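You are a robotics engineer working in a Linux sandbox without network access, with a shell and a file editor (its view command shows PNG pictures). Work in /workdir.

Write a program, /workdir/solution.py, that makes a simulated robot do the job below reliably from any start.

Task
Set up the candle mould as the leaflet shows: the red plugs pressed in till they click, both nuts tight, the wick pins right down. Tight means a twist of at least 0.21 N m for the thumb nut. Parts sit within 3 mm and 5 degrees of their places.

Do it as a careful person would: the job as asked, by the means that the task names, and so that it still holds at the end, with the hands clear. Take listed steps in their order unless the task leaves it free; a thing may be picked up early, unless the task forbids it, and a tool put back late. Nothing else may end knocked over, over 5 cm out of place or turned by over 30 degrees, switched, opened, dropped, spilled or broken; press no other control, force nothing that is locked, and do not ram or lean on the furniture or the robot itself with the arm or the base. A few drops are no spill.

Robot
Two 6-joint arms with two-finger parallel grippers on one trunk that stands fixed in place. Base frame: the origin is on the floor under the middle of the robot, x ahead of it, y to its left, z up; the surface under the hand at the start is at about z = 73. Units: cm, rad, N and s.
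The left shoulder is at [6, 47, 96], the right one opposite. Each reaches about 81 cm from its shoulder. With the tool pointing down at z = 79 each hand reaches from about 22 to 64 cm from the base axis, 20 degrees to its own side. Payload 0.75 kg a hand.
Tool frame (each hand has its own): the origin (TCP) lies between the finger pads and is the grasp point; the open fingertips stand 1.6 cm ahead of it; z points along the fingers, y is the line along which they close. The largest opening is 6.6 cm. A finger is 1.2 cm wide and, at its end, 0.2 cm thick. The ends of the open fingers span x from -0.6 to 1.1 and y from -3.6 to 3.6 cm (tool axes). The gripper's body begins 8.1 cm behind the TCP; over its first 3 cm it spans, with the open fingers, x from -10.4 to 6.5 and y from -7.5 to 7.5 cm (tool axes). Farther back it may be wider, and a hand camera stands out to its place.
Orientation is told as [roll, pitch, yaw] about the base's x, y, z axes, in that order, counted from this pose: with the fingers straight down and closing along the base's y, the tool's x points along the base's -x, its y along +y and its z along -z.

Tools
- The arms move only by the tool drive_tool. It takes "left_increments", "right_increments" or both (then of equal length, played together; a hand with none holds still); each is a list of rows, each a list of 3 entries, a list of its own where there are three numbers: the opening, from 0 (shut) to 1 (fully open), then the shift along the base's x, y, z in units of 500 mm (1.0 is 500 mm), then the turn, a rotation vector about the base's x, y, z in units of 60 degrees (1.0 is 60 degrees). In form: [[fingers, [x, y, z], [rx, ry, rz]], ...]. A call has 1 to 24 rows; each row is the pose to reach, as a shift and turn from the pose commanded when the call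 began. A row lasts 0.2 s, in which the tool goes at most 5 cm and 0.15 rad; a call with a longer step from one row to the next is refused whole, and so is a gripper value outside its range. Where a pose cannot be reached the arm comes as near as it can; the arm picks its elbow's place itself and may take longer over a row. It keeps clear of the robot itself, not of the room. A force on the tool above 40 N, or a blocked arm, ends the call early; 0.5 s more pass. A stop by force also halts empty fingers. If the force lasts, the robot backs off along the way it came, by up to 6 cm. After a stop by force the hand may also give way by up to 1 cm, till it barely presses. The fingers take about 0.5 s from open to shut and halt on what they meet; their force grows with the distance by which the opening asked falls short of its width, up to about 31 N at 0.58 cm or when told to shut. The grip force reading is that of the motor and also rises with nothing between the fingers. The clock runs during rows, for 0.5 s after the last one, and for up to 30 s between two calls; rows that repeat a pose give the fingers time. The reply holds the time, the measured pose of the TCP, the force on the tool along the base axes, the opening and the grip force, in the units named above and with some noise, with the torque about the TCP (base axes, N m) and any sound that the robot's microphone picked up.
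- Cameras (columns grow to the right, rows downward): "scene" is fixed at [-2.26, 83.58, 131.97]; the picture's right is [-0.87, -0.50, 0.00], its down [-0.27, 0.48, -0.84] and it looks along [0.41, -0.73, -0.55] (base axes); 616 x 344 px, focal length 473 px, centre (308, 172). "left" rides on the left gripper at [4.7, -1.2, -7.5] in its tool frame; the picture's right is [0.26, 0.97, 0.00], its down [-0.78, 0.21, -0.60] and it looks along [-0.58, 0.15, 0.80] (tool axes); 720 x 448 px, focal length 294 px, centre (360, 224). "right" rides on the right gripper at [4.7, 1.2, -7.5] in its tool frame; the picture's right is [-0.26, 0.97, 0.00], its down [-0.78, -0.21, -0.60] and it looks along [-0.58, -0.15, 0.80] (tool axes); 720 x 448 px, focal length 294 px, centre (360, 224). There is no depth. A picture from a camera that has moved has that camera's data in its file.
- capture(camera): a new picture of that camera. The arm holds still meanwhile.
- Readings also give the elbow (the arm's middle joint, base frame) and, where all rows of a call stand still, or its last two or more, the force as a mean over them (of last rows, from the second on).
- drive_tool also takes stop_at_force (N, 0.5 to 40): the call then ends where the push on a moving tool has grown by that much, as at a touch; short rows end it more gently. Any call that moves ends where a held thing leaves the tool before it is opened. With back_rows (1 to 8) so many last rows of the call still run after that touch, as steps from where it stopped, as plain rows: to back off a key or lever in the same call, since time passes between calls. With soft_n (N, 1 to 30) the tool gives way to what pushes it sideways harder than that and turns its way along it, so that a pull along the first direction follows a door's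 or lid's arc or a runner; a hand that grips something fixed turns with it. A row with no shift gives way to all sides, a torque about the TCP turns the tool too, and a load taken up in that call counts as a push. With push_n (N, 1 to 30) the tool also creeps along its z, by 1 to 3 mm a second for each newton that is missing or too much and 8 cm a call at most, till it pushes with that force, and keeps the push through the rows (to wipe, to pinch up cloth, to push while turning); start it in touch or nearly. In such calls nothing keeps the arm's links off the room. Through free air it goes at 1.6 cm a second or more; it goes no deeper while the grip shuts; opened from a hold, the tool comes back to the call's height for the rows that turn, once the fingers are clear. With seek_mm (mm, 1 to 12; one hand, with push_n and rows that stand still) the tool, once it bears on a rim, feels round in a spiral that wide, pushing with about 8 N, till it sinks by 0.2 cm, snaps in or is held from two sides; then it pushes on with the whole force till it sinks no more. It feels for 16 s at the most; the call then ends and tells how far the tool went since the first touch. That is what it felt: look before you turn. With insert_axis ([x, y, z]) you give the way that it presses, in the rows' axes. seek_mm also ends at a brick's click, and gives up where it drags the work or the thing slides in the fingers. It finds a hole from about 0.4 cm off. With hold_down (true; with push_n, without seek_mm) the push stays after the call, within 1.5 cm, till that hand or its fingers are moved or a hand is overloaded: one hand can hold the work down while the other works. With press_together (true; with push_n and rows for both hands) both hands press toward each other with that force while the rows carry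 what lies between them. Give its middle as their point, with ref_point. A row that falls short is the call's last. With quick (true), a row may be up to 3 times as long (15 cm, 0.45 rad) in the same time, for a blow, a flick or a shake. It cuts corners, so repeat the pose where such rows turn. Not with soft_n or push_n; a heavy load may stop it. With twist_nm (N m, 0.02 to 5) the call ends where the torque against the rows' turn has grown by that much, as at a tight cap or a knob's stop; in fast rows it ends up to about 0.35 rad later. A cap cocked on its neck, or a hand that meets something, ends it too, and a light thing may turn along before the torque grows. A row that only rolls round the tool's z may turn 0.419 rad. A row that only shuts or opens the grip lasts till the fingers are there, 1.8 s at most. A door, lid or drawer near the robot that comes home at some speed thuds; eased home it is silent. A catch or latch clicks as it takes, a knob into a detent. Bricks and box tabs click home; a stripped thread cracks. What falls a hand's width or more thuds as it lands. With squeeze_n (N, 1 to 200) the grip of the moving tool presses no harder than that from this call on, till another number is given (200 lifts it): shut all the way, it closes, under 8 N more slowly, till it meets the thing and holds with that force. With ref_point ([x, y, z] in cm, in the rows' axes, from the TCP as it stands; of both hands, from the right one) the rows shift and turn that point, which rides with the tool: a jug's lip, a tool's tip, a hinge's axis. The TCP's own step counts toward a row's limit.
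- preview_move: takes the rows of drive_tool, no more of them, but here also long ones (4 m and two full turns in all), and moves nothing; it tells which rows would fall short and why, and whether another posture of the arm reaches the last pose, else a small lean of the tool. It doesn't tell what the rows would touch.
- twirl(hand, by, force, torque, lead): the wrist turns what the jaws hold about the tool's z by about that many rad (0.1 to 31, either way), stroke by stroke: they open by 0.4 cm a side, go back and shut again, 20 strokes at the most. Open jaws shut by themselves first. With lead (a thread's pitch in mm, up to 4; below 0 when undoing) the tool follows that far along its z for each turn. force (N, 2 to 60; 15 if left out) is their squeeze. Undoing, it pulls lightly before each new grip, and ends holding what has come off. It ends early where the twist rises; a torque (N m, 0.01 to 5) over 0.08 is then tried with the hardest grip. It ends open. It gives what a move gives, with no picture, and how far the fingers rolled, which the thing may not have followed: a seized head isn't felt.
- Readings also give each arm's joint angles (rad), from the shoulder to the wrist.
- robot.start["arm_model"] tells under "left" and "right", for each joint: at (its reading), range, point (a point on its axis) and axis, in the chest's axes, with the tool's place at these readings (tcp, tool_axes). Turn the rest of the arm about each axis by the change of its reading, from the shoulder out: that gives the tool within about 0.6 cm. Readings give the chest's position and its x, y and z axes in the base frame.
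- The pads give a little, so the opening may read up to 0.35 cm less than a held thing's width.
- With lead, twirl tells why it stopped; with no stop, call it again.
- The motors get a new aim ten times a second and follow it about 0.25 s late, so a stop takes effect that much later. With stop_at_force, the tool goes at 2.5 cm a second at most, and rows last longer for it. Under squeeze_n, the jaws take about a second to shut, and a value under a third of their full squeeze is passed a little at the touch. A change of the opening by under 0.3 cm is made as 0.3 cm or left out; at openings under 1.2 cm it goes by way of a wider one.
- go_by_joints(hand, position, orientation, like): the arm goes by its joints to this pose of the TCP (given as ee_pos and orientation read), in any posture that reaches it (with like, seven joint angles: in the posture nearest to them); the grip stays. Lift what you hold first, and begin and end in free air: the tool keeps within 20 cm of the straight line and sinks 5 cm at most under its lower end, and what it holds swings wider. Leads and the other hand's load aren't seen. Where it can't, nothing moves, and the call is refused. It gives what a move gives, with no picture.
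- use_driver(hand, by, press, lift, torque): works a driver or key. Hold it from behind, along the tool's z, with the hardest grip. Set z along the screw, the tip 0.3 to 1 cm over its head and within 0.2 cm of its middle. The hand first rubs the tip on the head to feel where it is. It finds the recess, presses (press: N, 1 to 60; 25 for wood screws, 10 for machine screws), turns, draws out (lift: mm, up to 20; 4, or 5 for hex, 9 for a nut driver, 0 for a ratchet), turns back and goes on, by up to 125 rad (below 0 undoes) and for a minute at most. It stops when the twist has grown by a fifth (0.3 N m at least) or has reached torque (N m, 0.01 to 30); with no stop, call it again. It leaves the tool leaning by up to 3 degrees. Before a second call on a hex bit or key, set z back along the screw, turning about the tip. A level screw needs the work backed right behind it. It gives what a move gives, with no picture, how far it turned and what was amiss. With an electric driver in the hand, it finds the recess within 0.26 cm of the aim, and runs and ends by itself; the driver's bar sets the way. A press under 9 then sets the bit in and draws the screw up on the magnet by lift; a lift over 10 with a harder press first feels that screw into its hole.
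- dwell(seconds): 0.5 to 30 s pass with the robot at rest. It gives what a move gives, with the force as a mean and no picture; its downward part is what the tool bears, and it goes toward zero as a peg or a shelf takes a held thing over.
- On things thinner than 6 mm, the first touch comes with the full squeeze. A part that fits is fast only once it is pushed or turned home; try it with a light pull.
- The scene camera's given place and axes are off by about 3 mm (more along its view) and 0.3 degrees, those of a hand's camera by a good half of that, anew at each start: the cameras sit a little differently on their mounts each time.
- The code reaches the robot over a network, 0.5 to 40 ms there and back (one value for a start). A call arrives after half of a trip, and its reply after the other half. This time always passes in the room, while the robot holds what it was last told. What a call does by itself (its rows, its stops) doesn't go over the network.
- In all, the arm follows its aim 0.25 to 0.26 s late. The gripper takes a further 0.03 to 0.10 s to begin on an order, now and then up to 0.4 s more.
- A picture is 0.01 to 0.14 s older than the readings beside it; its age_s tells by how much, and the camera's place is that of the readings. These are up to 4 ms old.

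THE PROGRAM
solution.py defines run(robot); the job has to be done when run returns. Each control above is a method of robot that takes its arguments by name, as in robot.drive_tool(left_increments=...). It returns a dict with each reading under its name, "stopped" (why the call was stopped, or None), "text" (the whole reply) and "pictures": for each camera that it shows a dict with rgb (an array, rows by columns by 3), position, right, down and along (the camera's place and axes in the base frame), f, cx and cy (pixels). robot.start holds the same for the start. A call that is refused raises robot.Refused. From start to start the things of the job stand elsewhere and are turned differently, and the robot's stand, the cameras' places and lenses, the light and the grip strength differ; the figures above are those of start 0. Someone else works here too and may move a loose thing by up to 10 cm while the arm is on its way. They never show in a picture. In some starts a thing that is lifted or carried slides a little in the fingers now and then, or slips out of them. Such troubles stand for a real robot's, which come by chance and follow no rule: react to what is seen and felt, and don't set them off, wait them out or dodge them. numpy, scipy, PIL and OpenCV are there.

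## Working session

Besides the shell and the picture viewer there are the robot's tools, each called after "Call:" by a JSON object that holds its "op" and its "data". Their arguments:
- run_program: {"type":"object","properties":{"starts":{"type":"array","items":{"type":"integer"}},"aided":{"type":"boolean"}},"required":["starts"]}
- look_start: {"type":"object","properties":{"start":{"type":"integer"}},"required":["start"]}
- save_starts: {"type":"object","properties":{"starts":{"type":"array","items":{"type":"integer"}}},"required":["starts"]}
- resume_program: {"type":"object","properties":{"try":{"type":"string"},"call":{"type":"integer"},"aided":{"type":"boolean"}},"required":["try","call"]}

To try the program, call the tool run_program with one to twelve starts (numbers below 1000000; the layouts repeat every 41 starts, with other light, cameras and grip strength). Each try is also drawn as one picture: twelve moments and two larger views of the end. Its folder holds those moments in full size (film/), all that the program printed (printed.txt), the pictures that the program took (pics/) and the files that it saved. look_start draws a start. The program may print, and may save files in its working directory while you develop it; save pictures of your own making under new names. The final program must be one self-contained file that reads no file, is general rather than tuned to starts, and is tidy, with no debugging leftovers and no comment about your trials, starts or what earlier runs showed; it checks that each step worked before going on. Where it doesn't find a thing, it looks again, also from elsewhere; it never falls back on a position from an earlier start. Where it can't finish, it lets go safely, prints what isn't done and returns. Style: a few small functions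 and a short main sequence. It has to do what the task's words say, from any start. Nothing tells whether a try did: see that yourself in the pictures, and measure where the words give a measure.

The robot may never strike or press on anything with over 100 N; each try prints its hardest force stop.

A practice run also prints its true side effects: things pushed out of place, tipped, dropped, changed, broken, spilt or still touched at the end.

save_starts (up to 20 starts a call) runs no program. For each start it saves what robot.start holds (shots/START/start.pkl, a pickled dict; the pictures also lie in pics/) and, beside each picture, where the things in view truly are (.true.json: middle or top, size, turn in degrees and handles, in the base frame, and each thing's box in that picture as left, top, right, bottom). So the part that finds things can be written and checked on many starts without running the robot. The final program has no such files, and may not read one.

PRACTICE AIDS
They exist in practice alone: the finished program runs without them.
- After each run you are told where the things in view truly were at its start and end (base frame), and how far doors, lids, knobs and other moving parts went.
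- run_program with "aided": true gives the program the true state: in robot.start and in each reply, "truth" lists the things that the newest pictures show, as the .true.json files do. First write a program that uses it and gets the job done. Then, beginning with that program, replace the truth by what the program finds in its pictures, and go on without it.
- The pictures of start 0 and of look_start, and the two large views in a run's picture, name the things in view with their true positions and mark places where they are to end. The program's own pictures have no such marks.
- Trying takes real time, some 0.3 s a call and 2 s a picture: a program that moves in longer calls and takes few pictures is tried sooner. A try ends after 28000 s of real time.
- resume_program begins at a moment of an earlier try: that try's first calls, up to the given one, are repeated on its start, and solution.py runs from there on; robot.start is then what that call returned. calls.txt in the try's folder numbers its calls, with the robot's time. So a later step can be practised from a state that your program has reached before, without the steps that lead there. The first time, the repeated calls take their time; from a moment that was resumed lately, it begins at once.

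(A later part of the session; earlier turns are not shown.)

```bash
cd /workdir; cat src/d_bench.py
```

```text
# ---------------------------------------------------------------- the bench

@dataclass(frozen=True)
class Grip:
    """Where the fingertips go on a part, their heading on it, how far they open, and how awkward that is."""
    point: tuple
    span: float
    yaw: float = 0.0
    cost: float = 0.0

    def tool(self, tilt):
        """The tool's pose in the part's frame; the lower corner of the leaning fingertips keeps its height."""
        return pose(self.point + UP * 0.52 * abs(np.sin(tilt))) @ pointing(self.yaw, tilt) @ pose(-TIP)


@dataclass(frozen=True)
class Pinch(Grip):
    """A grip on a toppled part: from any side, the fingertips reach so far past a point of its axis."""
    depth: float = 0.0

    def tool(self, tilt):
        return pose(self.point) @ pointing(0, tilt) @ pose(UP * self.depth - TIP)


def pinches(z, span, depths):
    """Pinches at this height of a round part, the surest first."""
    return [Pinch((0, 0, z), span, 0, 0.6 * rank, depth) for rank, depth in enumerate(depths)]


def across(shifts, span, z=0.25):
    """Grips across a long part, so far off its middle."""
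    return [Grip((0, -shift, z), span, np.pi / 2, 0.015 * shift ** 2) for shift in shifts]


@dataclass(eq=False)
class Kind:
    """A kind of part: how it looks, how it is held, and where it goes. Heights are of its foot."""
    name: str
    shape: Shape
    level: float            # the height of its clearest edges
    tint: object            # a test of its colour, and
    patch: tuple            # the point of it that is tested
    width: float            # between the fingers
    squeeze: float          # how hard they hold it
    grips: list
    tight_grips: list       # for where it is hard to get at
    spots: tuple            # its places along the mould
    mouth: float            # where it first meets its place
    seat: float             # where it ends
    push: float             # the force that seats it
    care: float             # how near it has to be aimed
    lean: float = 45        # how far, in degrees, the fingers may lean on it
    long: bool = False
    falls: tuple = ()       # the angles, in degrees, by which it can topple, and
    pinches: tuple = ()     # how it is held then

    def __post_init__(self):
        self.skin = skin(self.shape.solids, 0.7)

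    def fallen(self, angle):
        """Its pose on the table when it has toppled by this angle, with the point of its pinches over the origin."""
        T = about(1, angle * DEG) @ inv(pose(self.pinches[0].point))
        return pose(-UP * apply(T, self.skin)[:, 2].min()) @ T


PLUGS = Kind("plug", PLUG, level=1.43, tint=lambda r, g, b: g < 0.62 * r, patch=(0, 0.9, 2.1),
             width=2.9, squeeze=14, grips=[Grip((0, 0, 1.68), 3.6)], tight_grips=[Grip((0, 0, 1.68), 3.5)],
             spots=HOLES, mouth=2.0, seat=1.2, push=22, care=0.1,
             falls=(90, 180), pinches=pinches(1.12, 4.8, [0.5]))
TUBES = Kind("tube", TUBE, level=8.5, tint=lambda r, g, b: r < 0.7, patch=(0, 0, 8.5),
             width=3.5, squeeze=30, grips=[Grip((0, 0, 6.2), 4.4)], tight_grips=[Grip((0, 0, 7.2), 4.2)],
             spots=HOLES, mouth=3.6, seat=2.63, push=5, care=0.11, lean=75,
             falls=(90,), pinches=pinches(6.2, 4.4, [0.8, 0.35]))
PANS = Kind("pan", PAN, level=1.4, tint=lambda r, g, b: b > 0.65 * r, patch=(0, 0, 0.33),
            width=5.2, squeeze=30, grips=across((0, 2.5, 5), 6.2) + [Grip((0, y, 0.55), 4.6, 0, 1.0) for y in (-11.9, 11.9)],
            tight_grips=across((-11, -8, -5, 0, 5, 8, 11), 5.9, 0.5),
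            spots=(0,), mouth=POST_TOP, seat=11.13, push=3, care=0.09, long=True)
BARS = Kind("bar", BAR, level=1.2, tint=lambda r, g, b: g < 0.7, patch=(0, 0, 1.2),
            width=2.0, squeeze=30, grips=across((0, 2.5, 5, 8, 11), 3.0),
            tight_grips=across((-12, -9.5, 9.5, 12), 3.0),
            spots=(0,), mouth=POST_TOP, seat=12.53, push=3, care=0.085, long=True)
NUTS = Kind("nut", NUT, level=1.5, tint=lambda r, g, b: g > 0.62 * r, patch=(0, 0.9, 1.5),
            width=2.9, squeeze=20, grips=[Grip((0, 0, 0.3), 4.0)], tight_grips=[Grip((x, 0, 0.65), 3.6) for x in (-0.35, 0.35)],
            spots=POSTS, mouth=POST_TOP, seat=14.43, push=4, care=0.09,
            falls=(90, 180), pinches=pinches(1.0, 4.0, [0.35, -0.08]))
PINS = Kind("pin", PIN, level=13.3, tint=lambda r, g, b: g > 1.15 * r, patch=(0, 0, 12.7),
            width=1.4, squeeze=30, grips=[Grip((0, 0, 11.5), 2.4)], tight_grips=[Grip((0, 0, 11.8), 2.1)],
            spots=HOLES, mouth=13.73, seat=2.6, push=5, care=0.07, lean=75,
            falls=(87.4,), pinches=pinches(12.05, 2.4, [0.22]))
KINDS = PLUGS, TUBES, PANS, BARS, NUTS, PINS


@dataclass(eq=False)
class Part:
    kind: Kind
    pose: np.ndarray
    home: bool = False          # seated in its place
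    waiting: bool = False       # set down on its way there


def on_mould(T):
    return upright(T) and T[2, 3] > 0.9


def resting(kind, T, shift):
    """The doubt about the pose T of a part that rests at a known height."""
    if upright(T):
        return spread([shift, shift, 0.05], [0.7 * DEG if kind is PINS else 0.1 * DEG] * 2, shift / 8 if kind.long else 0.01)
    doubt = spread([shift, shift, 0.05], [0.1 * DEG] * 2, shift / 5)
    return carried(doubt, inv(T) @ pose(apply(T, kind.pinches[0].point)))


def looks_like(kind, T, views, solids):
    """Whether the views show the colour of this kind of part at T. A lying tube has none: it mirrors the room."""
    patch = apply(T, [kind.patch])
    colours = [v.sample(v.project(patch)[None])[0, 0] for v in views if v.shows(patch, solids)[0]]
    return not colours or kind is TUBES and not upright(T) or kind.tint(*np.median(colours, 0))


SEATED = 0.3                # how far off its height a part may be seen
AREA = np.array([-32.0, -58.0]), (62, 106)
TABLE = faces(box((-80, 80), (-120, 120), (-5, 0)))[None]
UNEXPLORED = np.array([faces(box((-80, 80), (-120, 120), (0, 15.5))),
                       faces(np.vstack([box((10, 50), (-120, 120), (0,)), box((23, 50), (-120, 120), (28,))]))])
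GAZE = np.array([-0.25, 0.0, 0.97])
# Where the left camera looks first: x, y on the table, and the hand's heading and tilt in degrees.
SURVEY = np.array([(0, 2, -40, 15), (0, 4, -75, 25), (0, 10, -100, 0), (7, 6, -55, 5), (-2, 0, -15, 20), (-15, 2, -15, -10),
                   (-15, 24, -15, -10), (-2, 26, -95, -5), (-2, 24, -15, 5), (12, 24, -15, 15), (-6, 38, -15, 0)])


def mirror(arm):
    return 1, arm.sign, arm.sign, 1


class Bench:
    """The two arms and all that they know of the things on the table."""

    def __init__(self, robot):
        self.robot = robot
        self.arms = [Arm(robot, "left"), Arm(robot, "right")]
        self.fixtures = UNEXPLORED
        self.parts = []
        self.due = None             # the kind whose turn it is
        self.failed = []            # holds that have failed since the last good carry

    def other(self, arm):
        return self.arms[arm is self.arms[0]]

    def solids(self, *skip):
        loose = [p.kind.shape.placed(p.pose) for p in self.parts if p not in skip and not any(p is a.held for a in self.arms)]
        return np.vstack([self.fixtures, *loose])

    def obstacles(self, arm, *skip):
        return np.vstack([TABLE, self.solids(*skip), self.other(arm).solids() - (0, 0, 0, 2.5)])

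    def travel(self, arm, goal):
        path = None if goal is None else arm.route(goal, self.obstacles(arm), 4 if arm.held else 13)
        if path is None:
            raise Trouble(f"the {arm.side} arm has no clear way")
        arm.trim[:] = 0
        arm.follow(path)

    def park(self, arm):
        if abs(arm.q - arm.rest).max() > 0.05:
            self.travel(arm, arm.rest)

    def viewpoints(self, arm, target, yaw, tilt, distance):
        """Free joint angles from which the camera sees a point, the nearest to the wished ones first."""
        solids = self.obstacles(arm)
        changes = [(y, t, d) for y in (0, -15, 15, -30, 30) for t in (0, -10, 10, 20, 30, 40) for d in (0, -4, 4, 9, 15)]
        for y, t, d in sorted(changes, key=lambda c: norm(np.divide(c, (15, 10, 5)))):
            T = pointing(yaw + y * DEG, tilt + t * DEG)
            T[:3, 3] = target - apply(T, arm.lens[:3, 3] + (distance + d) * GAZE)
            q = arm.geometry.joints(T, 1)
            if q is not None and arm.gaps(q, solids).min() > 1.8:
                yield q

    def look(self, arm):
        """A new view, its camera set right by the base where that shows."""
        view, geometry = arm.look(), arm.geometry
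        slopes = geometry.sensitivity(arm.q)
        others = [self.other(arm).solids()] + [p.kind.shape.placed(p.pose) for p in self.parts]
        found = fit([view], BASE, np.eye(4), 2 * (slopes @ geometry.doubt @ slopes.T + geometry.JITTER), others)
        if found.match > 0.6 and found.count > 25:
            view.camera = inv(found.pose) @ view.camera
            geometry.learn(arm.q, view.camera @ inv(arm.lens), found)
        view.found = found
        return view

    def tour(self, arm, stops):
        """Views of these stops, as far as the arm gets there."""
        views = []
        for x, y, yaw, tilt in stops:
            q = next(self.viewpoints(arm, np.array([x, y, 0]), yaw * DEG, tilt * DEG, 35), None)
            if q is not None and arm.route(q, self.obstacles(arm), 13):
                self.travel(arm, q)
                arm.opening = FULL_WIDTH
                if arm.width < FULL_WIDTH - 0.5:
                    arm.open(FULL_WIDTH)
                views.append(self.look(arm))
        return views

    def find_base(self, arm):
        """Looks for the base and makes it the origin of this arm's work frame."""
        side, views = arm.sign, []
        for x, y, tilt in ((31, 8, 27), (27, 10, 12), (36, 12, 33), (31, 18, 22), (30, 2, 22)):
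            arm.follow([joints_for(inv(arm.mount) @ pose((x, y * side, TABLE_HEIGHT + 27)) @ pointing(-0.26 * side, tilt * DEG))])
            view = arm.look()
            views.append(View(dict(rgb=view.rgb, f=view.focal, cx=view.centre[0] + 0.5, cy=view.centre[1] + 0.5), arm.lens, TABLE[:0]))
            tips = fit(views, fingertips(arm.width), np.eye(4), spread([0.2, 0.2, 0.25], [0.05 * DEG] * 3))
            arm.lens = inv(tips.pose) @ arm.lens
            view.camera, view.screens = arm.tool() @ arm.lens, hand_faces(arm.width) @ arm.lens
            corner = arm.geometry.shoulder[:2, 3] - arm.mount[:2, 3] + (22, -35)
            wide = spread([1.5, 1.5, 2], [3 * DEG] * 3)
            fits = [fit([view], BASE, T, wide) for T in candidates([view], BASE, headings(-18, 19, 3), 2, (corner, (50, 70)), 12, 2.5)]
            best = max(fits, key=lambda f: f.match * f.count / (f.count + 30))
            fits += [fit([view], BASE, best.pose @ pose((0, y, 0)), wide / 4) for y in (-5, 0, 5)]
            best = max(fits, key=lambda f: f.match * f.count / (f.count + 30))
            print(arm.side, "tips", offset(tips.pose)[:3].round(2), round(tips.match, 2), "base", offset(best.pose).round(2), round(best.match, 2), best.count)  #D
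            if best.match > 0.83 and best.count > 100:
                view.camera = inv(best.pose) @ view.camera
                for each in self.arms:
                    if not each.geometry.sightings:
                        each.geometry.shoulder = inv(flat(*best.pose[:2, 3], 0, heading(best.pose))) @ each.geometry.shoulder
                arm.geometry.learn(arm.q, view.camera @ inv(arm.lens), best)
                return view
        raise Trouble("the mould's base was not found")

    def survey(self):
        """Calibrates both arms and returns their views of the whole table."""
        for arm in self.arms:
            arm.restart()
            arm.follow([arm.rest])
        views = []
        for arm in self.arms:
            taken = [self.find_base(arm)] + self.tour(arm, SURVEY * mirror(arm))
            self.park(arm)
            for view in taken:
                view.camera = arm.geometry.tool(view.joints) @ arm.lens
            views += taken
        return views

    def find_fixtures(self, views):
        """Finds the leaflet and the pins' block; the space behind the mould stays barred if the leaflet isn't found."""
        wide = spread([1.5, 2.5, 0.1], [0.2 * DEG, 0.5 * DEG, 2 * DEG])
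        leaflet = max((fit(views[::2], LEAFLET, flat(12, y), wide) for y in range(-16, 17, 4)), key=lambda f: f.match)
        blocks = [fit(views, BLOCK, T, resting(BARS, T, 0.3), [BASE.faces])
                  for T in candidates(views, BLOCK, headings(0, 180, 5), BLOCK_TOP, AREA, 6)]
        block = max(blocks, key=lambda f: f.match)
        print("leaflet", offset(leaflet.pose).round(2), round(leaflet.match, 2), "block", offset(block.pose).round(2), round(block.match, 2))  #D
        robot = np.mean([arm.geometry.root() @ inv(arm.mount) for arm in self.arms], 0)
        self.fixtures = np.vstack([BASE.faces, STAND @ inv(robot), BLOCK.placed(block.pose),
                                   LEAFLET.placed(leaflet.pose) if leaflet.match > 0.7 else UNEXPLORED[1:]])

    def detect(self, kind, views, count, falls=(), sure=0.55):
        """Up to so many parts of this kind on the table, upright or toppled, that aren't known yet; the surest first."""
        attitudes = headings(0, 180, 2) if kind.long else [pose(UP * 0.5 * (kind is PINS))]
        guesses = candidates(views, kind.shape, attitudes, kind.level, AREA, 30 if kind is PINS else count + 8)
        for T in map(kind.fallen, falls):
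            level = apply(T, kind.pinches[0].point)[2]
            guesses += candidates(views, kind.shape, headings(0, 360, 4 if T[2, 2] > -0.9 else 360, T), level, AREA, 30, 1.5)
        solids, parts = [self.solids()], []
        found = [fit(views, kind.shape, T, resting(kind, T, 0.2 if upright(T) else 0.5), solids) for T in guesses if looks_like(kind, T, views, solids)]
        for f in sorted(found, key=lambda f: -f.match * f.count / (f.count + 20)):
            apart = all(norm((p.pose - f.pose)[:2] @ np.r_[kind.skin.mean(0), 1]) > kind.width for p in self.parts + parts if p.kind is kind)
            free = kind is PINS or distances(apply(f.pose, kind.skin), self.fixtures).min() > -0.8
            if f.match > sure and f.count > 70 and apart and free and len(parts) < count:
                parts.append(Part(kind, f.pose))
                print("  found", kind.name, f.pose[:3, 3].round(2), f.pose[:3, 2].round(2), round(f.match, 2), f.count)  #D
        return parts

    def judge(self, views, part, T):
        """The fit of a part that should sit as at T, and how far above or below that it is at most."""
        kind, side = part.kind, 0.06 if part.kind.long and on_mould(T) else 0.15
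        near, far = (fit(views, kind.shape, T, spread([side, side, z], [tilt * DEG] * 2, side / 13), [self.solids(part)])
                     for z, tilt in ((0.15, 0.7), (0.6, 2.5)))
        found = far if far.match > near.match + 0.07 else near
        error = abs(apply(found.pose, kind.skin) - apply(T, kind.skin))[:, 2].max()
        print("    check", kind.name, (offset(inv(T) @ found.pose)[:3] * 10).round(1), (offset(inv(T) @ found.pose)[3:] / DEG).round(1), round(near.match, 2), round(far.match, 2), found.count, "error", round(error, 2), end="")  #D
        self.robot.tell(self, None, T, part.kind) if getattr(self.robot, "truth", None) else print()  #D
        return found, error

    def detect_on_mould(self, kind, views):
        """Parts of this kind that aren't known yet and are in or on their places."""
        parts = []
        for y in kind.spots:
            T = flat(0, y, kind.seat)
            if all(norm((p.pose - T)[:3, 3]) > 3 for p in self.parts if p.kind is kind):
                found, error = self.judge(views, Part(kind, T), T)
                if found.match > 0.68 and found.count > 15 and looks_like(kind, found.pose, views, [self.solids()]):
                    home = error < SEATED and (kind is not PLUGS or self.clicks() > self.count(PLUGS, home=True))
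                    parts.append(Part(kind, T if home else found.pose, home, True))
                    print("  found on mould", kind.name, y, home)  #D
        return parts

    def clicks(self):
        """How many plugs have snapped in and not popped out again."""
        return sum(arm.heard.count("snap") - arm.heard.count("pop") for arm in self.arms)

    def explore(self):
        views = self.survey()
        self.find_fixtures(views)
        for kind in KINDS:
            self.parts += self.detect(kind, views, len(kind.spots))
        places = [p.pose[:2, 3] for p in self.parts]
        self.work_area = np.min(places, 0), np.max(places, 0)

    def count(self, kind, home=False):
        return sum(p.kind is kind and p.home >= home for p in self.parts)

    def missing(self, kind):
        return len(kind.spots) - self.count(kind)

    def review(self, views):
        """Forgets the loose parts that are gone from their places, and takes in those that are missing."""
        for part in [p for p in self.parts if not on_mould(p.pose)]:
            found = fit(views, part.kind.shape, part.pose, resting(part.kind, part.pose, 0.1), [self.solids(part)])
            if found.count > 60 and found.match < 0.35:
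                print("  gone", part.kind.name, part.pose[:2, 3].round(1), round(found.match, 2), found.count)  #D
                self.parts.remove(part)
        for kind in filter(self.missing, KINDS):
            self.parts += self.detect(kind, views, self.missing(kind), kind.falls)
            if kind is self.due:
                self.parts += self.detect_on_mould(kind, views)[:self.missing(kind)]
        return not any(map(self.missing, KINDS))

    def search(self, near):
        """Looks for missing parts from several sides, first around a point and then all over the table."""
        views = []
        for arm in sorted(self.arms, key=lambda a: norm(a.geometry.root()[:2, 3] - near[:2])):
            outward = bearing(arm.geometry.root(), near)
            self.park(self.other(arm))
            views += self.tour(arm, [(*near[:2], outward / DEG + turn, 0) for turn in (-50, 0, 50)])
            if self.review(views):
                return
        for arm in self.arms:
            self.park(self.other(arm))
            views += self.tour(arm, SURVEY * mirror(arm))
        self.review(views)
```

```bash
cd /workdir; cat src/e_plan.py
```

```text
# ---------------------------------------------------------------- planning

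HOVER = 1.9                 # how high a part is held over its place
EASY, HARD = 1.4, 2.6       # costs of a carry
TILTS = (-30, -15, 0, 10, 20, 28, 35, 42, 50, 58, 66)


@dataclass(frozen=True)
class Hold:
    """A way to hold a part: the arm, the grip and the lean of the fingers."""
    arm: Arm
    grip: Grip
    tilt: float

    def tool(self):
        return self.grip.tool(self.tilt)


def rise(kind, T):
    """How far a part at T has to rise to come free."""
    return max(0, (kind.mouth if on_mould(T) else BLOCK_TOP * (kind is PINS and upright(T))) - T[2, 3])


def guises(kind, T, outward, turns):
    """The poses that a part at T has as well by its symmetry, each with what it costs to grip it so."""
    if kind.long:
        return [(0, flat(*T[:3, 3], heading(T) + half)) for half in (0, np.pi)]
    if abs(T[2, 2]) > 0.9:
        flip = about(1, np.pi * (T[2, 2] < 0))
        return [(abs(t) / 100, flat(*T[:3, 3], outward + t * DEG) @ flip) for t in sorted(turns, key=abs)]
    T = T @ about(2, np.arctan2(T[2, 1], T[2, 0]))
    ends = [T, T @ pose(UP * TUBE_LENGTH) @ about(1, np.pi)] if kind is TUBES else [T]
    return [(abs(t) / 25, end @ about(2, half + t * DEG)) for t in (0, -15, 15, -30, 30) for half in (0, np.pi) for end in ends]


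def stance(hold, kind, T, solids, poses):
    """The cost and the best of its poses for a hold to grip a part at T, let it go and lift it."""
    arm, best, grip = hold.arm, (np.inf, None), hold.tool()
    for cost, turned in poses:
        tool = turned @ grip
        lean = np.arccos(np.clip(-tool[2, 2], -1, 1))
        cost += hold.grip.cost + 0.4 * lean ** 2 + 0.3 * (tool[2, 0] > 0.02)
        if cost >= best[0] or lean > 76 * DEG:
            continue
        way = [tool, tool @ BACK] + [pose(UP * z) @ tool for z in np.linspace(1, rise(kind, T) + HOVER, 3)]
        joints = list(takewhile(lambda q: q is not None, (arm.geometry.joints(P, 1 if on_mould(T) else 0.45) for P in way)))
        if len(joints) < len(way) or arm.gaps(joints[0], solids, hold.grip.span, False).min() < 0.12:
            continue
        gap = min(arm.gaps(q, solids, hold.grip.span, False).min() for q in joints[1:])
        _, _, elbow, _, wrist, _ = np.min(joints, 0)
        cost += 2 * max(0, 1.2 - gap) + 2 * max(0, 0.85 - elbow) + max(0, 0.6 - wrist)
        if gap > 0.2 and cost < best[0]:
            best = cost, turned
    return best


@dataclass
class Carry:
    """A part, the way it is held, and its poses where it is taken and where it is left."""
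    cost: float
    part: Part
    hold: Hold
    start: np.ndarray
    end: np.ndarray


def cheapest(part, starts, ends):
    """The best carry between two tables of stances, or None."""
    carries = [Carry(starts[h][0] + ends[h][0], part, h, starts[h][1], ends[h][1]) for h in starts if h in ends]
    return min(carries, key=lambda c: c.cost, default=None)


def lowest_cost(table):
    return min((cost for cost, _ in table.values()), default=np.inf)


class Planner(Bench):
    """Chooses the next carry: to a part's place, on the way there, or out of the way."""

    def holds(self, kind, grips, tilts):
        return [Hold(arm, grip, t * DEG) for arm in self.arms for grip in grips for t in tilts if t <= kind.lean]

    def pinches(self, kind):
        return [Hold(arm, grip, t * DEG) for arm in self.arms for grip in kind.pinches for t in range(-175, 181, 5)]

    def stances(self, kind, T, *skip, extra=(), holds=None, turns=range(-120, 121, 12)):
        """The holds that work for a part at T, each with its cost and the part's pose for it."""
        if holds is None:
            holds = self.holds(kind, kind.grips, TILTS) if upright(T) else self.pinches(kind)
        solids = np.vstack([TABLE, self.solids(*skip), *extra])
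        poses = {arm: guises(kind, T, bearing(arm.geometry.root(), T[:3, 3]), turns) for arm in self.arms}
        table = {hold: stance(hold, kind, T, solids, poses[hold.arm]) for hold in holds if hold not in self.failed}
        return {hold: entry for hold, entry in table.items() if entry[1] is not None}

    def starts(self, part, *skip):
        """The stances in which a part can be picked up; if it is hard to get at, the best few of a closer search."""
        table = self.stances(part.kind, part.pose, part, *skip)
        if table or not upright(part.pose):
            return table
        holds = self.holds(part.kind, part.kind.tight_grips, range(-30, 76, 5))
        table = self.stances(part.kind, part.pose, part, *skip, holds=holds, turns=range(-180, 180, 3))
        return dict(sorted(table.items(), key=lambda item: item[1][0])[:8])

    def loose(self, *kinds):
        parts = [p for p in self.parts if p.kind in kinds and not p.home]
        return sorted(parts, key=lambda p: distances(p.pose[None, :3, 3], BASE.faces[:1])[0])

    def open_spots(self, kind):
        """The places still to be filled, beginning at the end away from the parts."""
        filled = [p.pose[1, 3] for p in self.parts if p.kind is kind and p.home]
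        side = np.sign(sum(p.pose[1, 3] for p in self.parts if p.kind is kind and not on_mould(p.pose)))
        return sorted((y for y in kind.spots if all(abs(y - f) > 1 for f in filled)), key=lambda y: y * side)

    def middle(self):
        """The point of the table that both arms reach best."""
        return np.mean([arm.geometry.root()[:2, 3] for arm in self.arms], 0) + (29, 0)

    def places(self, part, near, attitudes):
        """Free places on the table for a part in these attitudes, the nearest to a point first."""
        solids, (low, high), margin = self.solids(part), self.work_area, 10 * part.kind.long
        points = [(x, y) for x in np.arange(low[0], 7, 2) for y in np.arange(low[1] + margin, high[1] - margin, 2)
                  if abs(y) > 21 + margin or x < -10]
        tried = [part.pose[:2, 3]]
        for point in sorted(np.array(points), key=lambda point: norm(point - near)):
            if len(tried) < 16 and all(norm(point - other) > 4.5 for other in tried):
                free = [T for T in flat(*point) @ np.array(attitudes) for skin in [apply(T, part.kind.skin)]
                        if skin[:, 0].min() > low[0] - 3 and distances(skin, solids).min() > 2]
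                tried += [point] * bool(free)
                yield from free

    def stations(self, part, near):
        """Where a part can wait upright, the nearest to a point first: a pin only in an empty tube."""
        if part.kind is not PINS:
            return self.places(part, near, [np.eye(4)])
        taken = [p.pose[1, 3] for p in self.parts if p.kind is PINS and on_mould(p.pose)]
        return [flat(0, y, PINS.seat) for y in sorted(HOLES, key=lambda y: abs(y - near[1])) if all(abs(y - t) > 1 for t in taken)]

    def shelve(self, part, stations, next_cost):
        """A carry that takes a part to one of these stations; next_cost tells what the step after that would cost."""
        starts, best, lowest = self.starts(part), None, np.inf
        for T in stations if starts else ():
            carry = cheapest(part, starts, self.stances(part.kind, T, part, holds=starts))
            cost = carry.cost + next_cost(T) if carry else np.inf
            if cost < lowest:
                best, lowest = carry, cost
            if lowest < lowest_cost(starts) + 2 * EASY:
                break
        return best

    def relay(self, part):
        """A carry that lays a toppled part down so that the next one can stand it up."""
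        kind, ends = part.kind, {}
        for T in islice(self.stations(part, self.middle()), 4):
            ends |= self.stances(kind, T, part, holds=self.pinches(kind))
        lying = self.places(part, self.middle(), headings(0, 360, 30, kind.fallen(kind.falls[0])))
        return self.shelve(part, lying, lambda T: lowest_cost(self.stances(kind, T, part, holds=ends)))

    def make_room(self, kind, T, works):
        """A carry that takes away a loose part in the way at T; works tells whether doing without some is enough."""
        def gap(part):
            return distances(T[None, :3, 3], part.kind.shape.placed(part.pose)).min()

        blockers = sorted((p for p in self.loose(*KINDS[:-1]) if 0 < gap(p) + (p.pose is not T) < 15), key=gap)
        if not blockers or not works(*blockers):
            return None
        for part in blockers[::-1]:
            if works(*(p for p in blockers if p is not part)):
                blockers.remove(part)
        for part in blockers:
            away = (part.pose - T)[:2, 3]
            stations = self.stations(part, T[:2, 3] + 25 * away / norm(away))
            carry = self.shelve(part, stations, lambda U: self.later(part, U) + 9 * (norm((U - T)[:2, 3]) < 18))
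            if carry:
                return carry
        return None

    def free(self, part, near, next_cost):
        """A carry that stands a part at a station, or one that prepares for that."""
        return (self.shelve(part, self.stations(part, near), next_cost)
                or (None if upright(part.pose) else self.relay(part))
                or self.make_room(part.kind, part.pose, lambda *skip: self.starts(part, *skip)))

    def toward(self, kind, y):
        """The next carry toward filling this place, or None."""
        seat, loose = flat(0, y, kind.seat), self.loose(kind)
        misplaced = [p for p in loose if norm((p.pose - seat)[:2, 3]) < 1]
        toppled = [p for p in loose if not upright(p.pose)]
        ends = self.stances(kind, seat, *misplaced)

        def direct(part, T):
            return cheapest(part, self.stances(kind, T, part, holds=ends), ends)

        def onward(part, T, limit):
            carry = direct(part, T)
            return carry.cost if carry and carry.cost < limit else np.inf

        if toppled:
            carry = self.free(toppled[0], (self.middle()[0], y), lambda T: min(onward(toppled[0], T, np.inf), HARD))
        elif not ends:
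            carry = self.make_room(kind, seat, lambda *skip: self.stances(kind, seat, *misplaced, *skip))
        else:
            carries = []
            for part in misplaced or loose:
                carries.append(direct(part, part.pose))
                if carries[-1] and carries[-1].cost < (np.inf if part.waiting else EASY):
                    return carries[-1]
            carry = min(filter(None, carries), key=lambda c: c.cost, default=None)
            limit = carry.cost - 0.5 if carry else np.inf
            if limit > HARD - 0.5:
                detours = (self.free(p, self.middle(), lambda T: onward(p, T, limit)) for p in misplaced or loose)
                carry = next(filter(None, detours), carry)
        return carry

    def later(self, part, T):
        """What it would cost to take a part from T when its turn has come."""
        earlier = KINDS[:KINDS.index(part.kind) + (not part.kind.long)]
        mould = [k.shape.placed(flat(0, y, k.seat)) for k in earlier for y in k.spots]
        return lowest_cost(self.stances(part.kind, T, part, *self.loose(*earlier), extra=mould))

    def rescue(self, part):
        """A carry that takes a part away from where the growing mould would shut it in, or None."""
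        cost = self.later(part, part.pose)
        if part.waiting or cost < EASY or cost < lowest_cost(self.stances(part.kind, part.pose, part)) + 0.8 < np.inf:
            return None
        return self.free(part, (-14, part.pose[1, 3]), lambda T: self.later(part, T))

    def poke(self, part, *points):
        """The arm and the attitude with which shut fingertips best get to these points at a part, or None."""
        solids, best, best_score = np.vstack([TABLE, self.solids(part)]), None, 0
        for arm, tilt, turn in product(self.arms, range(10, 51, 10), range(-60, 61, 20)):
            hold = Hold(arm, Grip((0, 0, 0), 0, bearing(arm.geometry.root(), points[0]) + turn * DEG), tilt * DEG)
            joints = [arm.geometry.joints(pose(p) @ hold.tool() @ back, 1) for p in points for back in (np.eye(4), BACK)]
            if all(q is not None for q in joints):
                score = min(min(arm.gaps(q, solids, 0).min() for q in joints), 1) - tilt / 400 - abs(turn) / 1000
                if score > best_score:
                    best, best_score = hold, score
        return best
```

```bash
cd /workdir; cat src/f_job.py
```

```text
# ---------------------------------------------------------------- handling

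SHOULDER = 13.3             # the height at which the posts widen below their threads
PLUG_PINCHED = 2.78         # fingers that stand wider apart have caught a plug's flange
SPIRAL = [(0, 0), (0, 0), (0.12, 0), (-0.12, 0), (0, 0.12), (0, -0.12), (0.17, 0.17), (-0.17, -0.17), (0.17, -0.17), (-0.17, 0.17)]


class Lost(Trouble):
    """A part is not where it was thought to be."""


class Hands(Planner):
    """Picks parts up, puts them in or down, and looks at what came of it."""

    def approach(self, hold, T):
        """Brings the fingers, set for a hold, to just short of a part at T."""
        self.park(self.other(hold.arm))
        hold.arm.opening = hold.grip.span
        self.travel(hold.arm, hold.arm.geometry.joints(T @ hold.tool() @ BACK))

    def locate(self, arm, part, T):
        """The exact pose of a part that should be at T; a long one may have been slid along itself."""
        kind, views, solids = part.kind, [self.look(arm)], [self.solids(part)]
        found = self.judge(views, part, T)[0] if on_mould(T) else fit(views, kind.shape, T, resting(kind, T, 0.2), solids)
        print("    located", offset(inv(T) @ found.pose)[:3].round(2), round(found.match, 2), found.count, end=" ")  #D
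        print("others", [(p.kind.name, round(float(norm((p.pose - T)[:2, 3]))), round(float(f.match), 2), f.count) for p in self.parts if p is not part and not on_mould(p.pose) for f in [fit(views, p.kind.shape, p.pose, resting(p.kind, p.pose, 0.1), [self.solids(p)])] if f.count > 15 and f.match < 0.55])  #D
        rivals = [fit(views, kind.shape, found.pose @ pose((0, y, 0)), spread([0.1, 0.8, 0.05], [0.1 * DEG] * 3), solids)
                  for y in np.arange(-10, 11, 2) if y and kind.long and not on_mould(T)]
        if rivals: print("    rivals", [(round(float(f.match), 2), f.count) for f in rivals])  #D
        if found.match < 0.45 or any(f.match * f.count > 1.12 * found.match * found.count and f.match > found.match for f in rivals):
            raise Lost(f"a {kind.name} is not where it was")
        return found.pose

    def lift(self, arm):
        arm.glide(pose(UP * (rise(arm.held.kind, arm.tool() @ arm.grip) + HOVER)) @ arm.tool())

    def pick(self, carry):
        part, hold, arm, kind = carry.part, carry.hold, carry.hold.arm, carry.part.kind
        print("  pick", kind.name, carry.start[:3, 3].round(1), arm.side, "tilt", round(hold.tilt / DEG), hold.grip.point[1], "hd", round(heading(carry.start) / DEG), "to", carry.end[:3, 3].round(1), "hd", round(heading(carry.end) / DEG), "cost", round(carry.cost, 1), "t", arm.reply["time_s"], "call", self.robot.n)  #D
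        self.approach(hold, carry.start)
        part.pose = self.locate(arm, part, carry.start)
        arm.settle(part.pose @ hold.tool(), [TIP], 0.15)
        arm.close(kind.squeeze)
        print("    width", arm.width, arm.reply[arm.side + "_finger_force"], "off", (apply(inv(arm.tool()) @ part.pose, hold.grip.point) - TIP).round(2))  #D
        if not arm.grips(hold) or arm.width > (PLUG_PINCHED if kind is PLUGS and upright(part.pose) else hold.grip.span - 0.45):
            raise Trouble(f"the fingers got no good hold of a {kind.name}")
        arm.held, arm.hold, arm.grip = part, hold, inv(arm.tool()) @ part.pose
        arm.grip[1, 3] -= apply(arm.grip, hold.grip.point)[1]
        self.lift(arm)

    def bring(self, arm, T):
        self.travel(arm, arm.geometry.joints(T @ inv(arm.grip)))

    def let_go(self, arm, hold):
        if arm.held:
            arm.held.pose = arm.tool() @ arm.grip
        arm.held, arm.opening = None, hold.grip.span
        with suppress(Stopped):
            arm.press(TIP, 0)
        if arm.width < hold.grip.span - 0.4:
            arm.open(hold.grip.span)
        arm.glide(arm.tool() @ BACK)

    def regard(self, arm, helped=()):
        """Measures how the held part sits in the fingers, where it may have slid."""
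        kind = arm.held.kind
        if not arm.grips(arm.hold):
            raise Lost(f"a {kind.name} has slipped out of the fingers")
        views = [self.look(arm), *helped]
        tool = views[0].camera @ inv(arm.lens)
        give = max(0, 1 - (arm.width + 0.1) / kind.width) * (kind is PLUGS)
        squash = np.diag([1 + give / 6, 1 - give, 1, 1])
        fits = []
        for slide in (0.12, 0.7):
            doubt = carried(spread([slide, 0.04, slide], np.array([1, 12 * slide, 1]) * DEG), inv(arm.grip) @ pose(TIP))
            fits.append(fit(views, kind.shape, tool @ arm.grip @ squash, doubt, [self.solids()]))
        found = fits[int(fits[1].match > max(fits[0].match + 0.1, 0.62))]
        u, _, vt = np.linalg.svd((found.pose @ inv(squash))[:3, :3])
        found.pose[:3, :3] = u @ vt
        change = offset(inv(tool @ arm.grip) @ found.pose)  #D
        print("    in hand", (change[:3] * 10).round(1), (change[3:] / DEG).round(1), [round(float(f.match), 2) for f in fits], found.count, "base", [(round(float(v.found.match), 2), v.found.count) for v in views], ((tool - arm.tool())[:3, 3] * 10).round(1), "SLID" * bool(norm(change[:3]) > 0.4))  #D
        if found.match > 0.45:
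            arm.grip = inv(tool) @ found.pose
        if getattr(self.robot, "truth", None): self.robot.tell(self, arm, tool @ arm.grip)  #D

    def view_of(self, arm, target):
        """A slanting view of a point; none if this arm's camera can't get there."""
        q = next(self.viewpoints(arm, target, bearing(arm.geometry.root(), target), 45 * DEG, 24), None)
        if q is None:
            return []
        self.travel(arm, q)
        return [self.look(arm)]

    def report(self, arm, tag, T):  #D
        P = arm.tool() @ arm.grip  #D
        print("     ", tag, (P[:3, 3] - T[:3, 3] * (1, 1, 0)).round(2), (swing(inv(T) @ P) / DEG).round(1), arm.reply.get(arm.side + "_mean force", arm.reply[arm.side + "_contact_force"]), arm.width, self.clicks())  #D

    def feet(self, arm):
        """The points of the held part that have to meet its place, in the tool's frame."""
        return apply(arm.grip, [(0, y, 0) for y in POSTS] if arm.held.kind.long else [(0, 0, 0)])

    def height(self, arm):
        return apply(arm.tool(), self.feet(arm))[:, 2].max()

    def over(self, arm, T, z, x=0, y=0, yaw=0):
        """The tool's pose that holds the part over its place T with its foot at height z, and so far aside."""
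        return pose((x, y, z - T[2, 3])) @ T @ about(2, yaw) @ inv(arm.grip)

    def enter(self, arm, T):
        """Feels for the way into the place at T, by trying around it."""
        kind = arm.held.kind
        mouth = T[2, 3] + rise(kind, T)
        self.bring(arm, self.over(arm, T, mouth + HOVER) @ arm.grip)
        for x, y in SPIRAL:
            self.regard(arm, self.view_of(self.other(arm), T[:3, 3] * (1, 1, 0) + UP * mouth) if kind is PINS else ())
            arm.settle(self.over(arm, T, mouth + 0.3, x, y), self.feet(arm), kind.care)
            arm.glide(self.over(arm, T, mouth - (1.1 if kind.long else 0.8), x, y), pace=0.35)
            if kind.long:
                self.regard(arm)
            self.report(arm, "probe", T)  #D
            if self.height(arm) < mouth - (0.5 if kind.long else 0.3):
                return
            arm.glide(self.over(arm, T, mouth + 1))
        raise Trouble(f"a {kind.name} does not go into its place")

    def press_home(self, arm, T):
        """Presses a short part down till it clicks or goes no further."""
        kind, clicks = arm.held.kind, self.count(PLUGS, home=True)
        arm.glide(self.over(arm, T, T[2, 3]), pace=0.8)
        self.report(arm, "down", T)  #D
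        for extra in (0, 4, 8, 12):
            arm.press(arm.grip[:3, 3], kind.push + extra)
            self.report(arm, kind.push + extra, T)  #D
            if self.clicks() > clicks if kind is PLUGS else self.height(arm) < T[2, 3] + 0.15:
                return
        if kind is PLUGS:
            raise Trouble("a plug does not click")

    def slide_home(self, arm, T):
        """Lowers a long part along the posts, with a wobble if it catches on their shoulders."""
        for wobble in (0.15, 0.22, 0.3, None):
            arm.glide(self.over(arm, T, T[2, 3]), pace=0.8)
            self.report(arm, "down", T)  #D
            arm.press(arm.grip[:3, 3], arm.held.kind.push)
            self.regard(arm)
            self.report(arm, "pressed", T)  #D
            if wobble is None or self.height(arm) < T[2, 3] + 0.4:
                return
            arm.glide(self.over(arm, T, SHOULDER + 0.4))
            arm.glide(*(self.over(arm, T, SHOULDER - 0.5 * t, *wobble * np.sin(np.array([3, 4, 5]) * 2 * np.pi * t) / (1, 1, 16))
                        for t in np.linspace(0, 1, 41)), pace=0.25)

    def set_down(self, arm, T):
        self.bring(arm, pose(UP * HOVER) @ T)
        self.regard(arm)
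        arm.settle(pose(UP * 0.2) @ T @ inv(arm.grip), [TIP], 0.2)
        arm.glide(pose(-UP * 0.2) @ T @ inv(arm.grip), pace=0.4)

    def put(self, arm, T):
        kind = arm.held.kind
        if rise(kind, T):
            self.enter(arm, T)
            (self.slide_home if kind.long else self.press_home)(arm, T)
        else:
            self.set_down(arm, T)
        self.let_go(arm, arm.hold)

    def check(self, arm, part, T):
        """Whether a part sits as at T, by a second view if need be; its pose becomes T if so, else the one seen."""
        views = [self.look(arm)]
        found, error = self.judge(views, part, T)
        if found.match < 0.6 or error > SEATED:
            found, error = self.judge(views + self.view_of(arm, apply(T, part.kind.patch)), part, T)
        if found.match < 0.45:
            raise Lost(f"a {part.kind.name} is not where it was left")
        part.pose = T if error <= SEATED else found.pose
        return error <= SEATED

    def tamp(self, part, T):
        """Presses with shut fingers on a long part that has stuck on its way down to T, near its higher end."""
        point = max(apply(part.pose, [(0, y, part.kind.patch[2]) for y in (-5, 5)]), key=lambda p: p[2])
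        hold = self.poke(part, point, point + UP * (T - part.pose)[2, 3])
        print("  tamp", point, hold and (hold.arm.side, hold.tilt))  #D
        if hold is None:
            return
        self.approach(hold, pose(point))
        hold.arm.settle(pose(point + UP * 0.3) @ hold.tool(), [TIP], 0.2)
        hold.arm.glide(flat(*point[:2], T[2, 3] + part.kind.patch[2]) @ hold.tool(), pace=0.3)
        hold.arm.press(TIP, 6)
        self.let_go(hold.arm, hold)
        self.check(hold.arm, part, T)

    def shove(self, part):
        """Pushes a long part that lies too close to the base along itself, till one of its ends stands free."""
        for way in sorted((1, -1), key=lambda way: -way * part.pose[1, 3]):
            T = part.pose @ flat(0, 0, 0, np.pi * (way * part.pose[1, 1] < 0))
            length = 19 - way * apply(T, (0, 13.5, 0))[1]
            points = apply(T, [(0, y, 0.3) for y in (-15.3, length - 14.2)])
            hold = self.poke(part, *points)
            print("  shove", way, length, points, hold and (hold.arm.side, hold.tilt, hold.grip.yaw))  #D
            if hold and length > 1 and distances(apply(T @ pose((0, length + 1, 0)), part.kind.skin), self.solids(part))[1:].min() > 0:
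                self.approach(hold, pose(points[0]))
                hold.arm.settle(pose(points[0]) @ hold.tool(), [TIP], 0.2)
                hold.arm.glide(pose(points[1]) @ hold.tool(), pace=0.4)
                hold.arm.glide(pose(points[1] - T[:3, 1]) @ hold.tool())
                self.let_go(hold.arm, hold)
                self.find_anew(part)
                return True
        return False

    def find_anew(self, part):
        self.parts.remove(part)
        self.search(part.pose[:3, 3])

    def put_back(self, carry):
        """Returns the held part to where it came from; on the table it is left to right itself."""
        arm, kind, T = carry.hold.arm, carry.part.kind, carry.start
        if not rise(kind, T):
            T = T @ carry.hold.tool() @ arm.grip
            T = pose(-UP * apply(T, kind.skin)[:, 2].min()) @ T
        self.lift(arm)
        self.put(arm, T)

    def recover(self, carry):
        """Frees the hand after a failed carry, and finds out where the part is."""
        arm, part = carry.hold.arm, carry.part
        if arm.held and arm.grips(carry.hold):
            with suppress(Lost, Stopped):
                self.put_back(carry)
        if arm.held and arm.grips(carry.hold):
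            raise Trouble(f"a {part.kind.name} cannot be put back")
        if arm.held or norm((arm.tool() - part.pose @ carry.hold.tool())[:3, 3]) < 3:
            self.let_go(arm, carry.hold)
        self.find_anew(part)

    def move(self, carry):
        """Tries a carry, and notes where the part is after it."""
        arm, part = carry.hold.arm, carry.part
        try:
            self.pick(carry)
            self.put(arm, carry.end)
            part.waiting = True
            if not (upright(carry.start) or on_mould(carry.end)):
                self.find_anew(part)
            elif not self.check(arm, part, carry.end) and part.kind.long and on_mould(carry.end):
                self.tamp(part, carry.end)
            self.failed = []
        except Trouble as trouble:
            print(f"Trying again, since {trouble}.")
            self.failed += [] if isinstance(trouble, Lost) else [carry.hold]
            self.recover(carry)


# ---------------------------------------------------------------- the nuts

NUT_DOWN = 13.73            # the height of a tight nut's foot
FLAT = 45 * DEG             # from one flat of a nut to the next
NOTCHES = 6                 # steps of a stroke in that angle
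DROP = 0.125 / 8            # how far the nut sinks in that angle
TRAVEL = 48                 # flats that it runs before it meets the bar
ACROSS_CORNERS = 2.8        # fingers that stand wider apart are not on the flats
TWIST = 0.29                # N m, beyond the arm's own friction


class Nut:
    """A nut on its post, and the strokes with which one hand turns it."""

    def __init__(self, job, part):
        self.job, self.part = job, part
        self.centre = flat(0, part.pose[1, 3], NUT_DOWN)
        solids = np.vstack([TABLE, job.solids(part)])
        holds = job.holds(NUTS, [Grip((0, 0, 0.5), 5.2)], (10, 20, 28, 35, 42))
        entries = job.stances(NUTS, self.centre, part, holds=holds, turns=range(-24, 25, 12))
        arcs = {hold: self.arc(hold, solids) for hold in entries}
        if all(len(arc) < 2 * NOTCHES for arc in arcs.values()):
            raise Trouble("no hand can turn a nut")
        self.hold = max(arcs, key=lambda hold: (len(arcs[hold]) - NOTCHES) * (1 - 0.5 * hold.tilt))
        self.arm, self.entry, self.path = self.hold.arm, entries[self.hold][1], arcs[self.hold]
        self.phase = 0          # the step of the path at which the fingers face two flats
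        self.flats = 0.0        # how far the nut has been turned
        self.idle = []          # the arm's readings of the twist while the nut ran free
        self.twists = [0, 0]    # and what it read beyond those since
        self.tight = False
        print("  screw", self.arm.side, round(self.hold.tilt / DEG), len(self.path) * 7.5, {(h.arm.side[0], round(h.tilt / DEG)): len(p) * 7.5 for h, p in arcs.items() if p})  #D

    def arc(self, hold, solids):
        """The joint angles of the longest clockwise stroke that a hold can give the nut."""
        arm, halves = hold.arm, []
        for way in (1, -1):
            yaws = bearing(arm.geometry.root(), self.centre[:3, 3]) + way * np.arange(0.5, 19) * FLAT / NOTCHES
            path = (arm.geometry.joints(self.centre @ about(2, yaw) @ hold.tool(), 1) for yaw in yaws)
            halves.append(list(takewhile(lambda q: q is not None and arm.gaps(q, solids, hold.grip.span).min() > 0.3, path)))
        return halves[0][::-1] + halves[1]

    def step(self):
        return int(np.argmin(norm(self.path - self.arm.q, axis=1)))

    def swing_to(self, step):
        here = self.step()
        self.arm.follow(self.path[here:step + 1] if here < step else self.path[step:here + 1][::-1], 3.85)

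    def take_hold(self, flats, squeeze):
        """Shuts the fingers on the nut; returns the steps for a stroke of up to so many flats."""
        starts = range(self.phase % NOTCHES, len(self.path), NOTCHES)
        flats = min(flats, len(starts) - 1)
        first = starts[(len(starts) - 1 - flats) // 2]
        self.swing_to(first)
        self.arm.close(squeeze)
        if abs(self.arm.width - ACROSS_CORNERS) > 0.4:
            self.arm.open(self.hold.grip.span)
            raise Trouble("the fingers get no hold on a nut")
        return first, first + flats * NOTCHES

    def twist(self):
        """The torque with which the nut resists, as the arm reads it."""
        reply, side = self.arm.reply, self.arm.side
        lever = (self.arm.tool() - self.centre)[:3, 3] / 100
        return (reply[side + "_ft_torque"] + np.cross(lever, reply[side + "_contact_force"]))[2]

    def spin(self, first, last):
        self.arm.follow(self.path[first:last + 1], 3.85)
        self.idle.append(self.twist())
        return last

    def wind(self, first, last):
        """Turns a notch at a time, till the nut resists enough or begins to force the fingers apart."""
        narrowest = self.arm.width
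        for step in range(first + 1, last + 1):
            self.arm.follow([self.path[step]])
            print("        wind", step, round(self.twist() - np.median(self.idle), 2), self.arm.width, self.arm.reply[self.arm.side + "_ft_torque"][2])  #D
            self.twists.append(self.twist() - np.median(self.idle))
            narrowest = min(narrowest, self.arm.width)
            self.tight = np.mean(self.twists[-3:]) > TWIST - 0.05 * (self.arm.width > narrowest + 0.1)
            if self.tight:
                break
        return step

    def turn_to(self, flats, stroke, squeeze):
        """Comes to the nut, turns it on to so many flats in all or till it is tight, and leaves it."""
        self.job.approach(self.hold, self.entry)
        self.arm.settle(self.entry @ self.hold.tool(), [TIP], 0.2)
        while not self.tight and self.flats < flats - 0.5:
            first, last = self.take_hold(round(flats - self.flats), squeeze)
            try:
                last = stroke(first, last)
            except Stopped:
                last = max(first + 1, self.step())
            self.flats += (last - first) / NOTCHES
            self.phase = last + (self.arm.width > ACROSS_CORNERS)
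            self.job.robot.nut(self.job, self.arm, self.part, self.hold, "%s %.2f %d-%d idle %.2f" % ("TIGHT" if self.tight else "turned", self.flats, first, self.phase, self.twist()), self.flats > 43)  #D
            self.arm.open(self.hold.grip.span)
        self.swing_to(int(np.argmin(norm(self.path - self.arm.geometry.joints(self.entry @ self.hold.tool()), axis=1))))
        self.arm.glide(self.arm.tool() @ BACK)

    def run_down(self, flats):
        """Spins the nut down to so many flats, and makes sure by eye that it has sunk as far."""
        for _ in range(3):
            self.turn_to(flats, self.spin, 15)
            self.part.pose = expected = pose(UP * DROP * (TRAVEL - flats)) @ self.centre
            with suppress(Lost):
                self.job.check(self.arm, self.part, expected)
            behind = (self.part.pose - expected)[2, 3]
            if behind < SEATED:
                return
            self.flats -= behind / DROP - 6
        raise Trouble("a nut does not run down its post")


# ---------------------------------------------------------------- the job

class Job(Hands):
    def fill(self, kind, y):
        """Gets a part of this kind into its place at y."""
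        for _ in range(14):
            for part in self.loose(kind):
                part.home = np.allclose(part.pose[:3, 2:], [(0, 0), (0, y), (1, kind.seat)])
            if y not in self.open_spots(kind):
                return
            carry = self.toward(kind, y)
            if carry:
                self.move(carry)
            else:
                self.retreat(kind)
        raise Trouble(f"a {kind.name} could not be put in its place")

    def retreat(self, kind):
        """Does what may open a way where no carry was found."""
        if self.failed:
            self.failed = []
        elif self.missing(kind):
            self.search(np.zeros(3))
        elif not (kind.long and self.shove(self.loose(kind)[0])):
            raise Trouble(f"there is no way to bring a {kind.name} to its place")

    def rescue_all(self):
        """Moves out the parts that the growing mould would shut in."""
        for _ in range(6):
            carry = next(filter(None, map(self.rescue, self.loose(TUBES, PANS, BARS, NUTS))), None)
            if carry is None:
                return
            self.move(carry)

    def step(self, kind):
        self.due = kind
        if kind in (PLUGS, TUBES):
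            self.rescue_all()
        for y in self.open_spots(kind):
            self.fill(kind, y)

    def tighten(self):
        """Runs both nuts down, then tightens them by turns, so that the pan stays level on the tubes."""
        nuts = [Nut(self, part) for part in self.parts if part.kind is NUTS]
        for nut in nuts:
            nut.run_down(TRAVEL - 2)
        self.robot.checkpoint(self, "down", nuts)  #D
        for more in range(24):
            nut = nuts[more % 2 - 1]
            if not nut.tight:
                nut.turn_to(TRAVEL + more, nut.wind, 200)
        if not all(nut.tight for nut in nuts):
            raise Trouble("the nuts do not come tight")

    def inspect(self):
        """Looks the finished mould over from both sides."""
        views = []
        for arm in self.arms:
            self.park(self.other(arm))
            views += self.view_of(arm, np.array([0, 5 * arm.sign, 11]))
        for part in self.parts:
            found, error = self.judge(views, part, part.pose)
            if found.match > 0.75 and found.count > 40 and error > 1.5 * SEATED:
                raise Trouble(f"a {part.kind.name} does not sit right")
        if self.clicks() < len(HOLES):
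            raise Trouble("a plug has come loose")

    def withdraw(self):
        """Lays down what a hand still holds, and takes both hands away."""
        for arm in self.arms:
            with suppress(Trouble):
                self.park(arm)
            if arm.held:
                with suppress(Trouble):
                    arm.glide(pose(-UP * apply(arm.tool() @ arm.grip, arm.held.kind.skin)[:, 2].min()) @ arm.tool(), stop_at_force=10)
                with suppress(Trouble):
                    self.let_go(arm, arm.hold)
                    self.park(arm)


def run(robot):
    job = Job(robot)
    try:
        job.explore()
        robot.checkpoint(job, "explored", None)  #D
        for kind in (PLUGS, TUBES, PANS, BARS, NUTS):
            job.step(kind)
            robot.checkpoint(job, kind.name, None)  #D
        job.tighten()
        robot.checkpoint(job, "tight", None)  #D
        job.step(PINS)
        robot.checkpoint(job, "pin", None)  #D
        job.inspect()
        print("The candle mould is set up.")
    except (Trouble, robot.Refused) as trouble:
        robot.checkpoint(job, "trouble", None)  #D
        left = [kind.name + "s" * (len(kind.spots) > 1) for kind in KINDS if job.open_spots(kind)]
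        print(f"Not done: {trouble}. Still to be put in place: {', '.join(left) or 'nothing'}.")
    job.withdraw()
```

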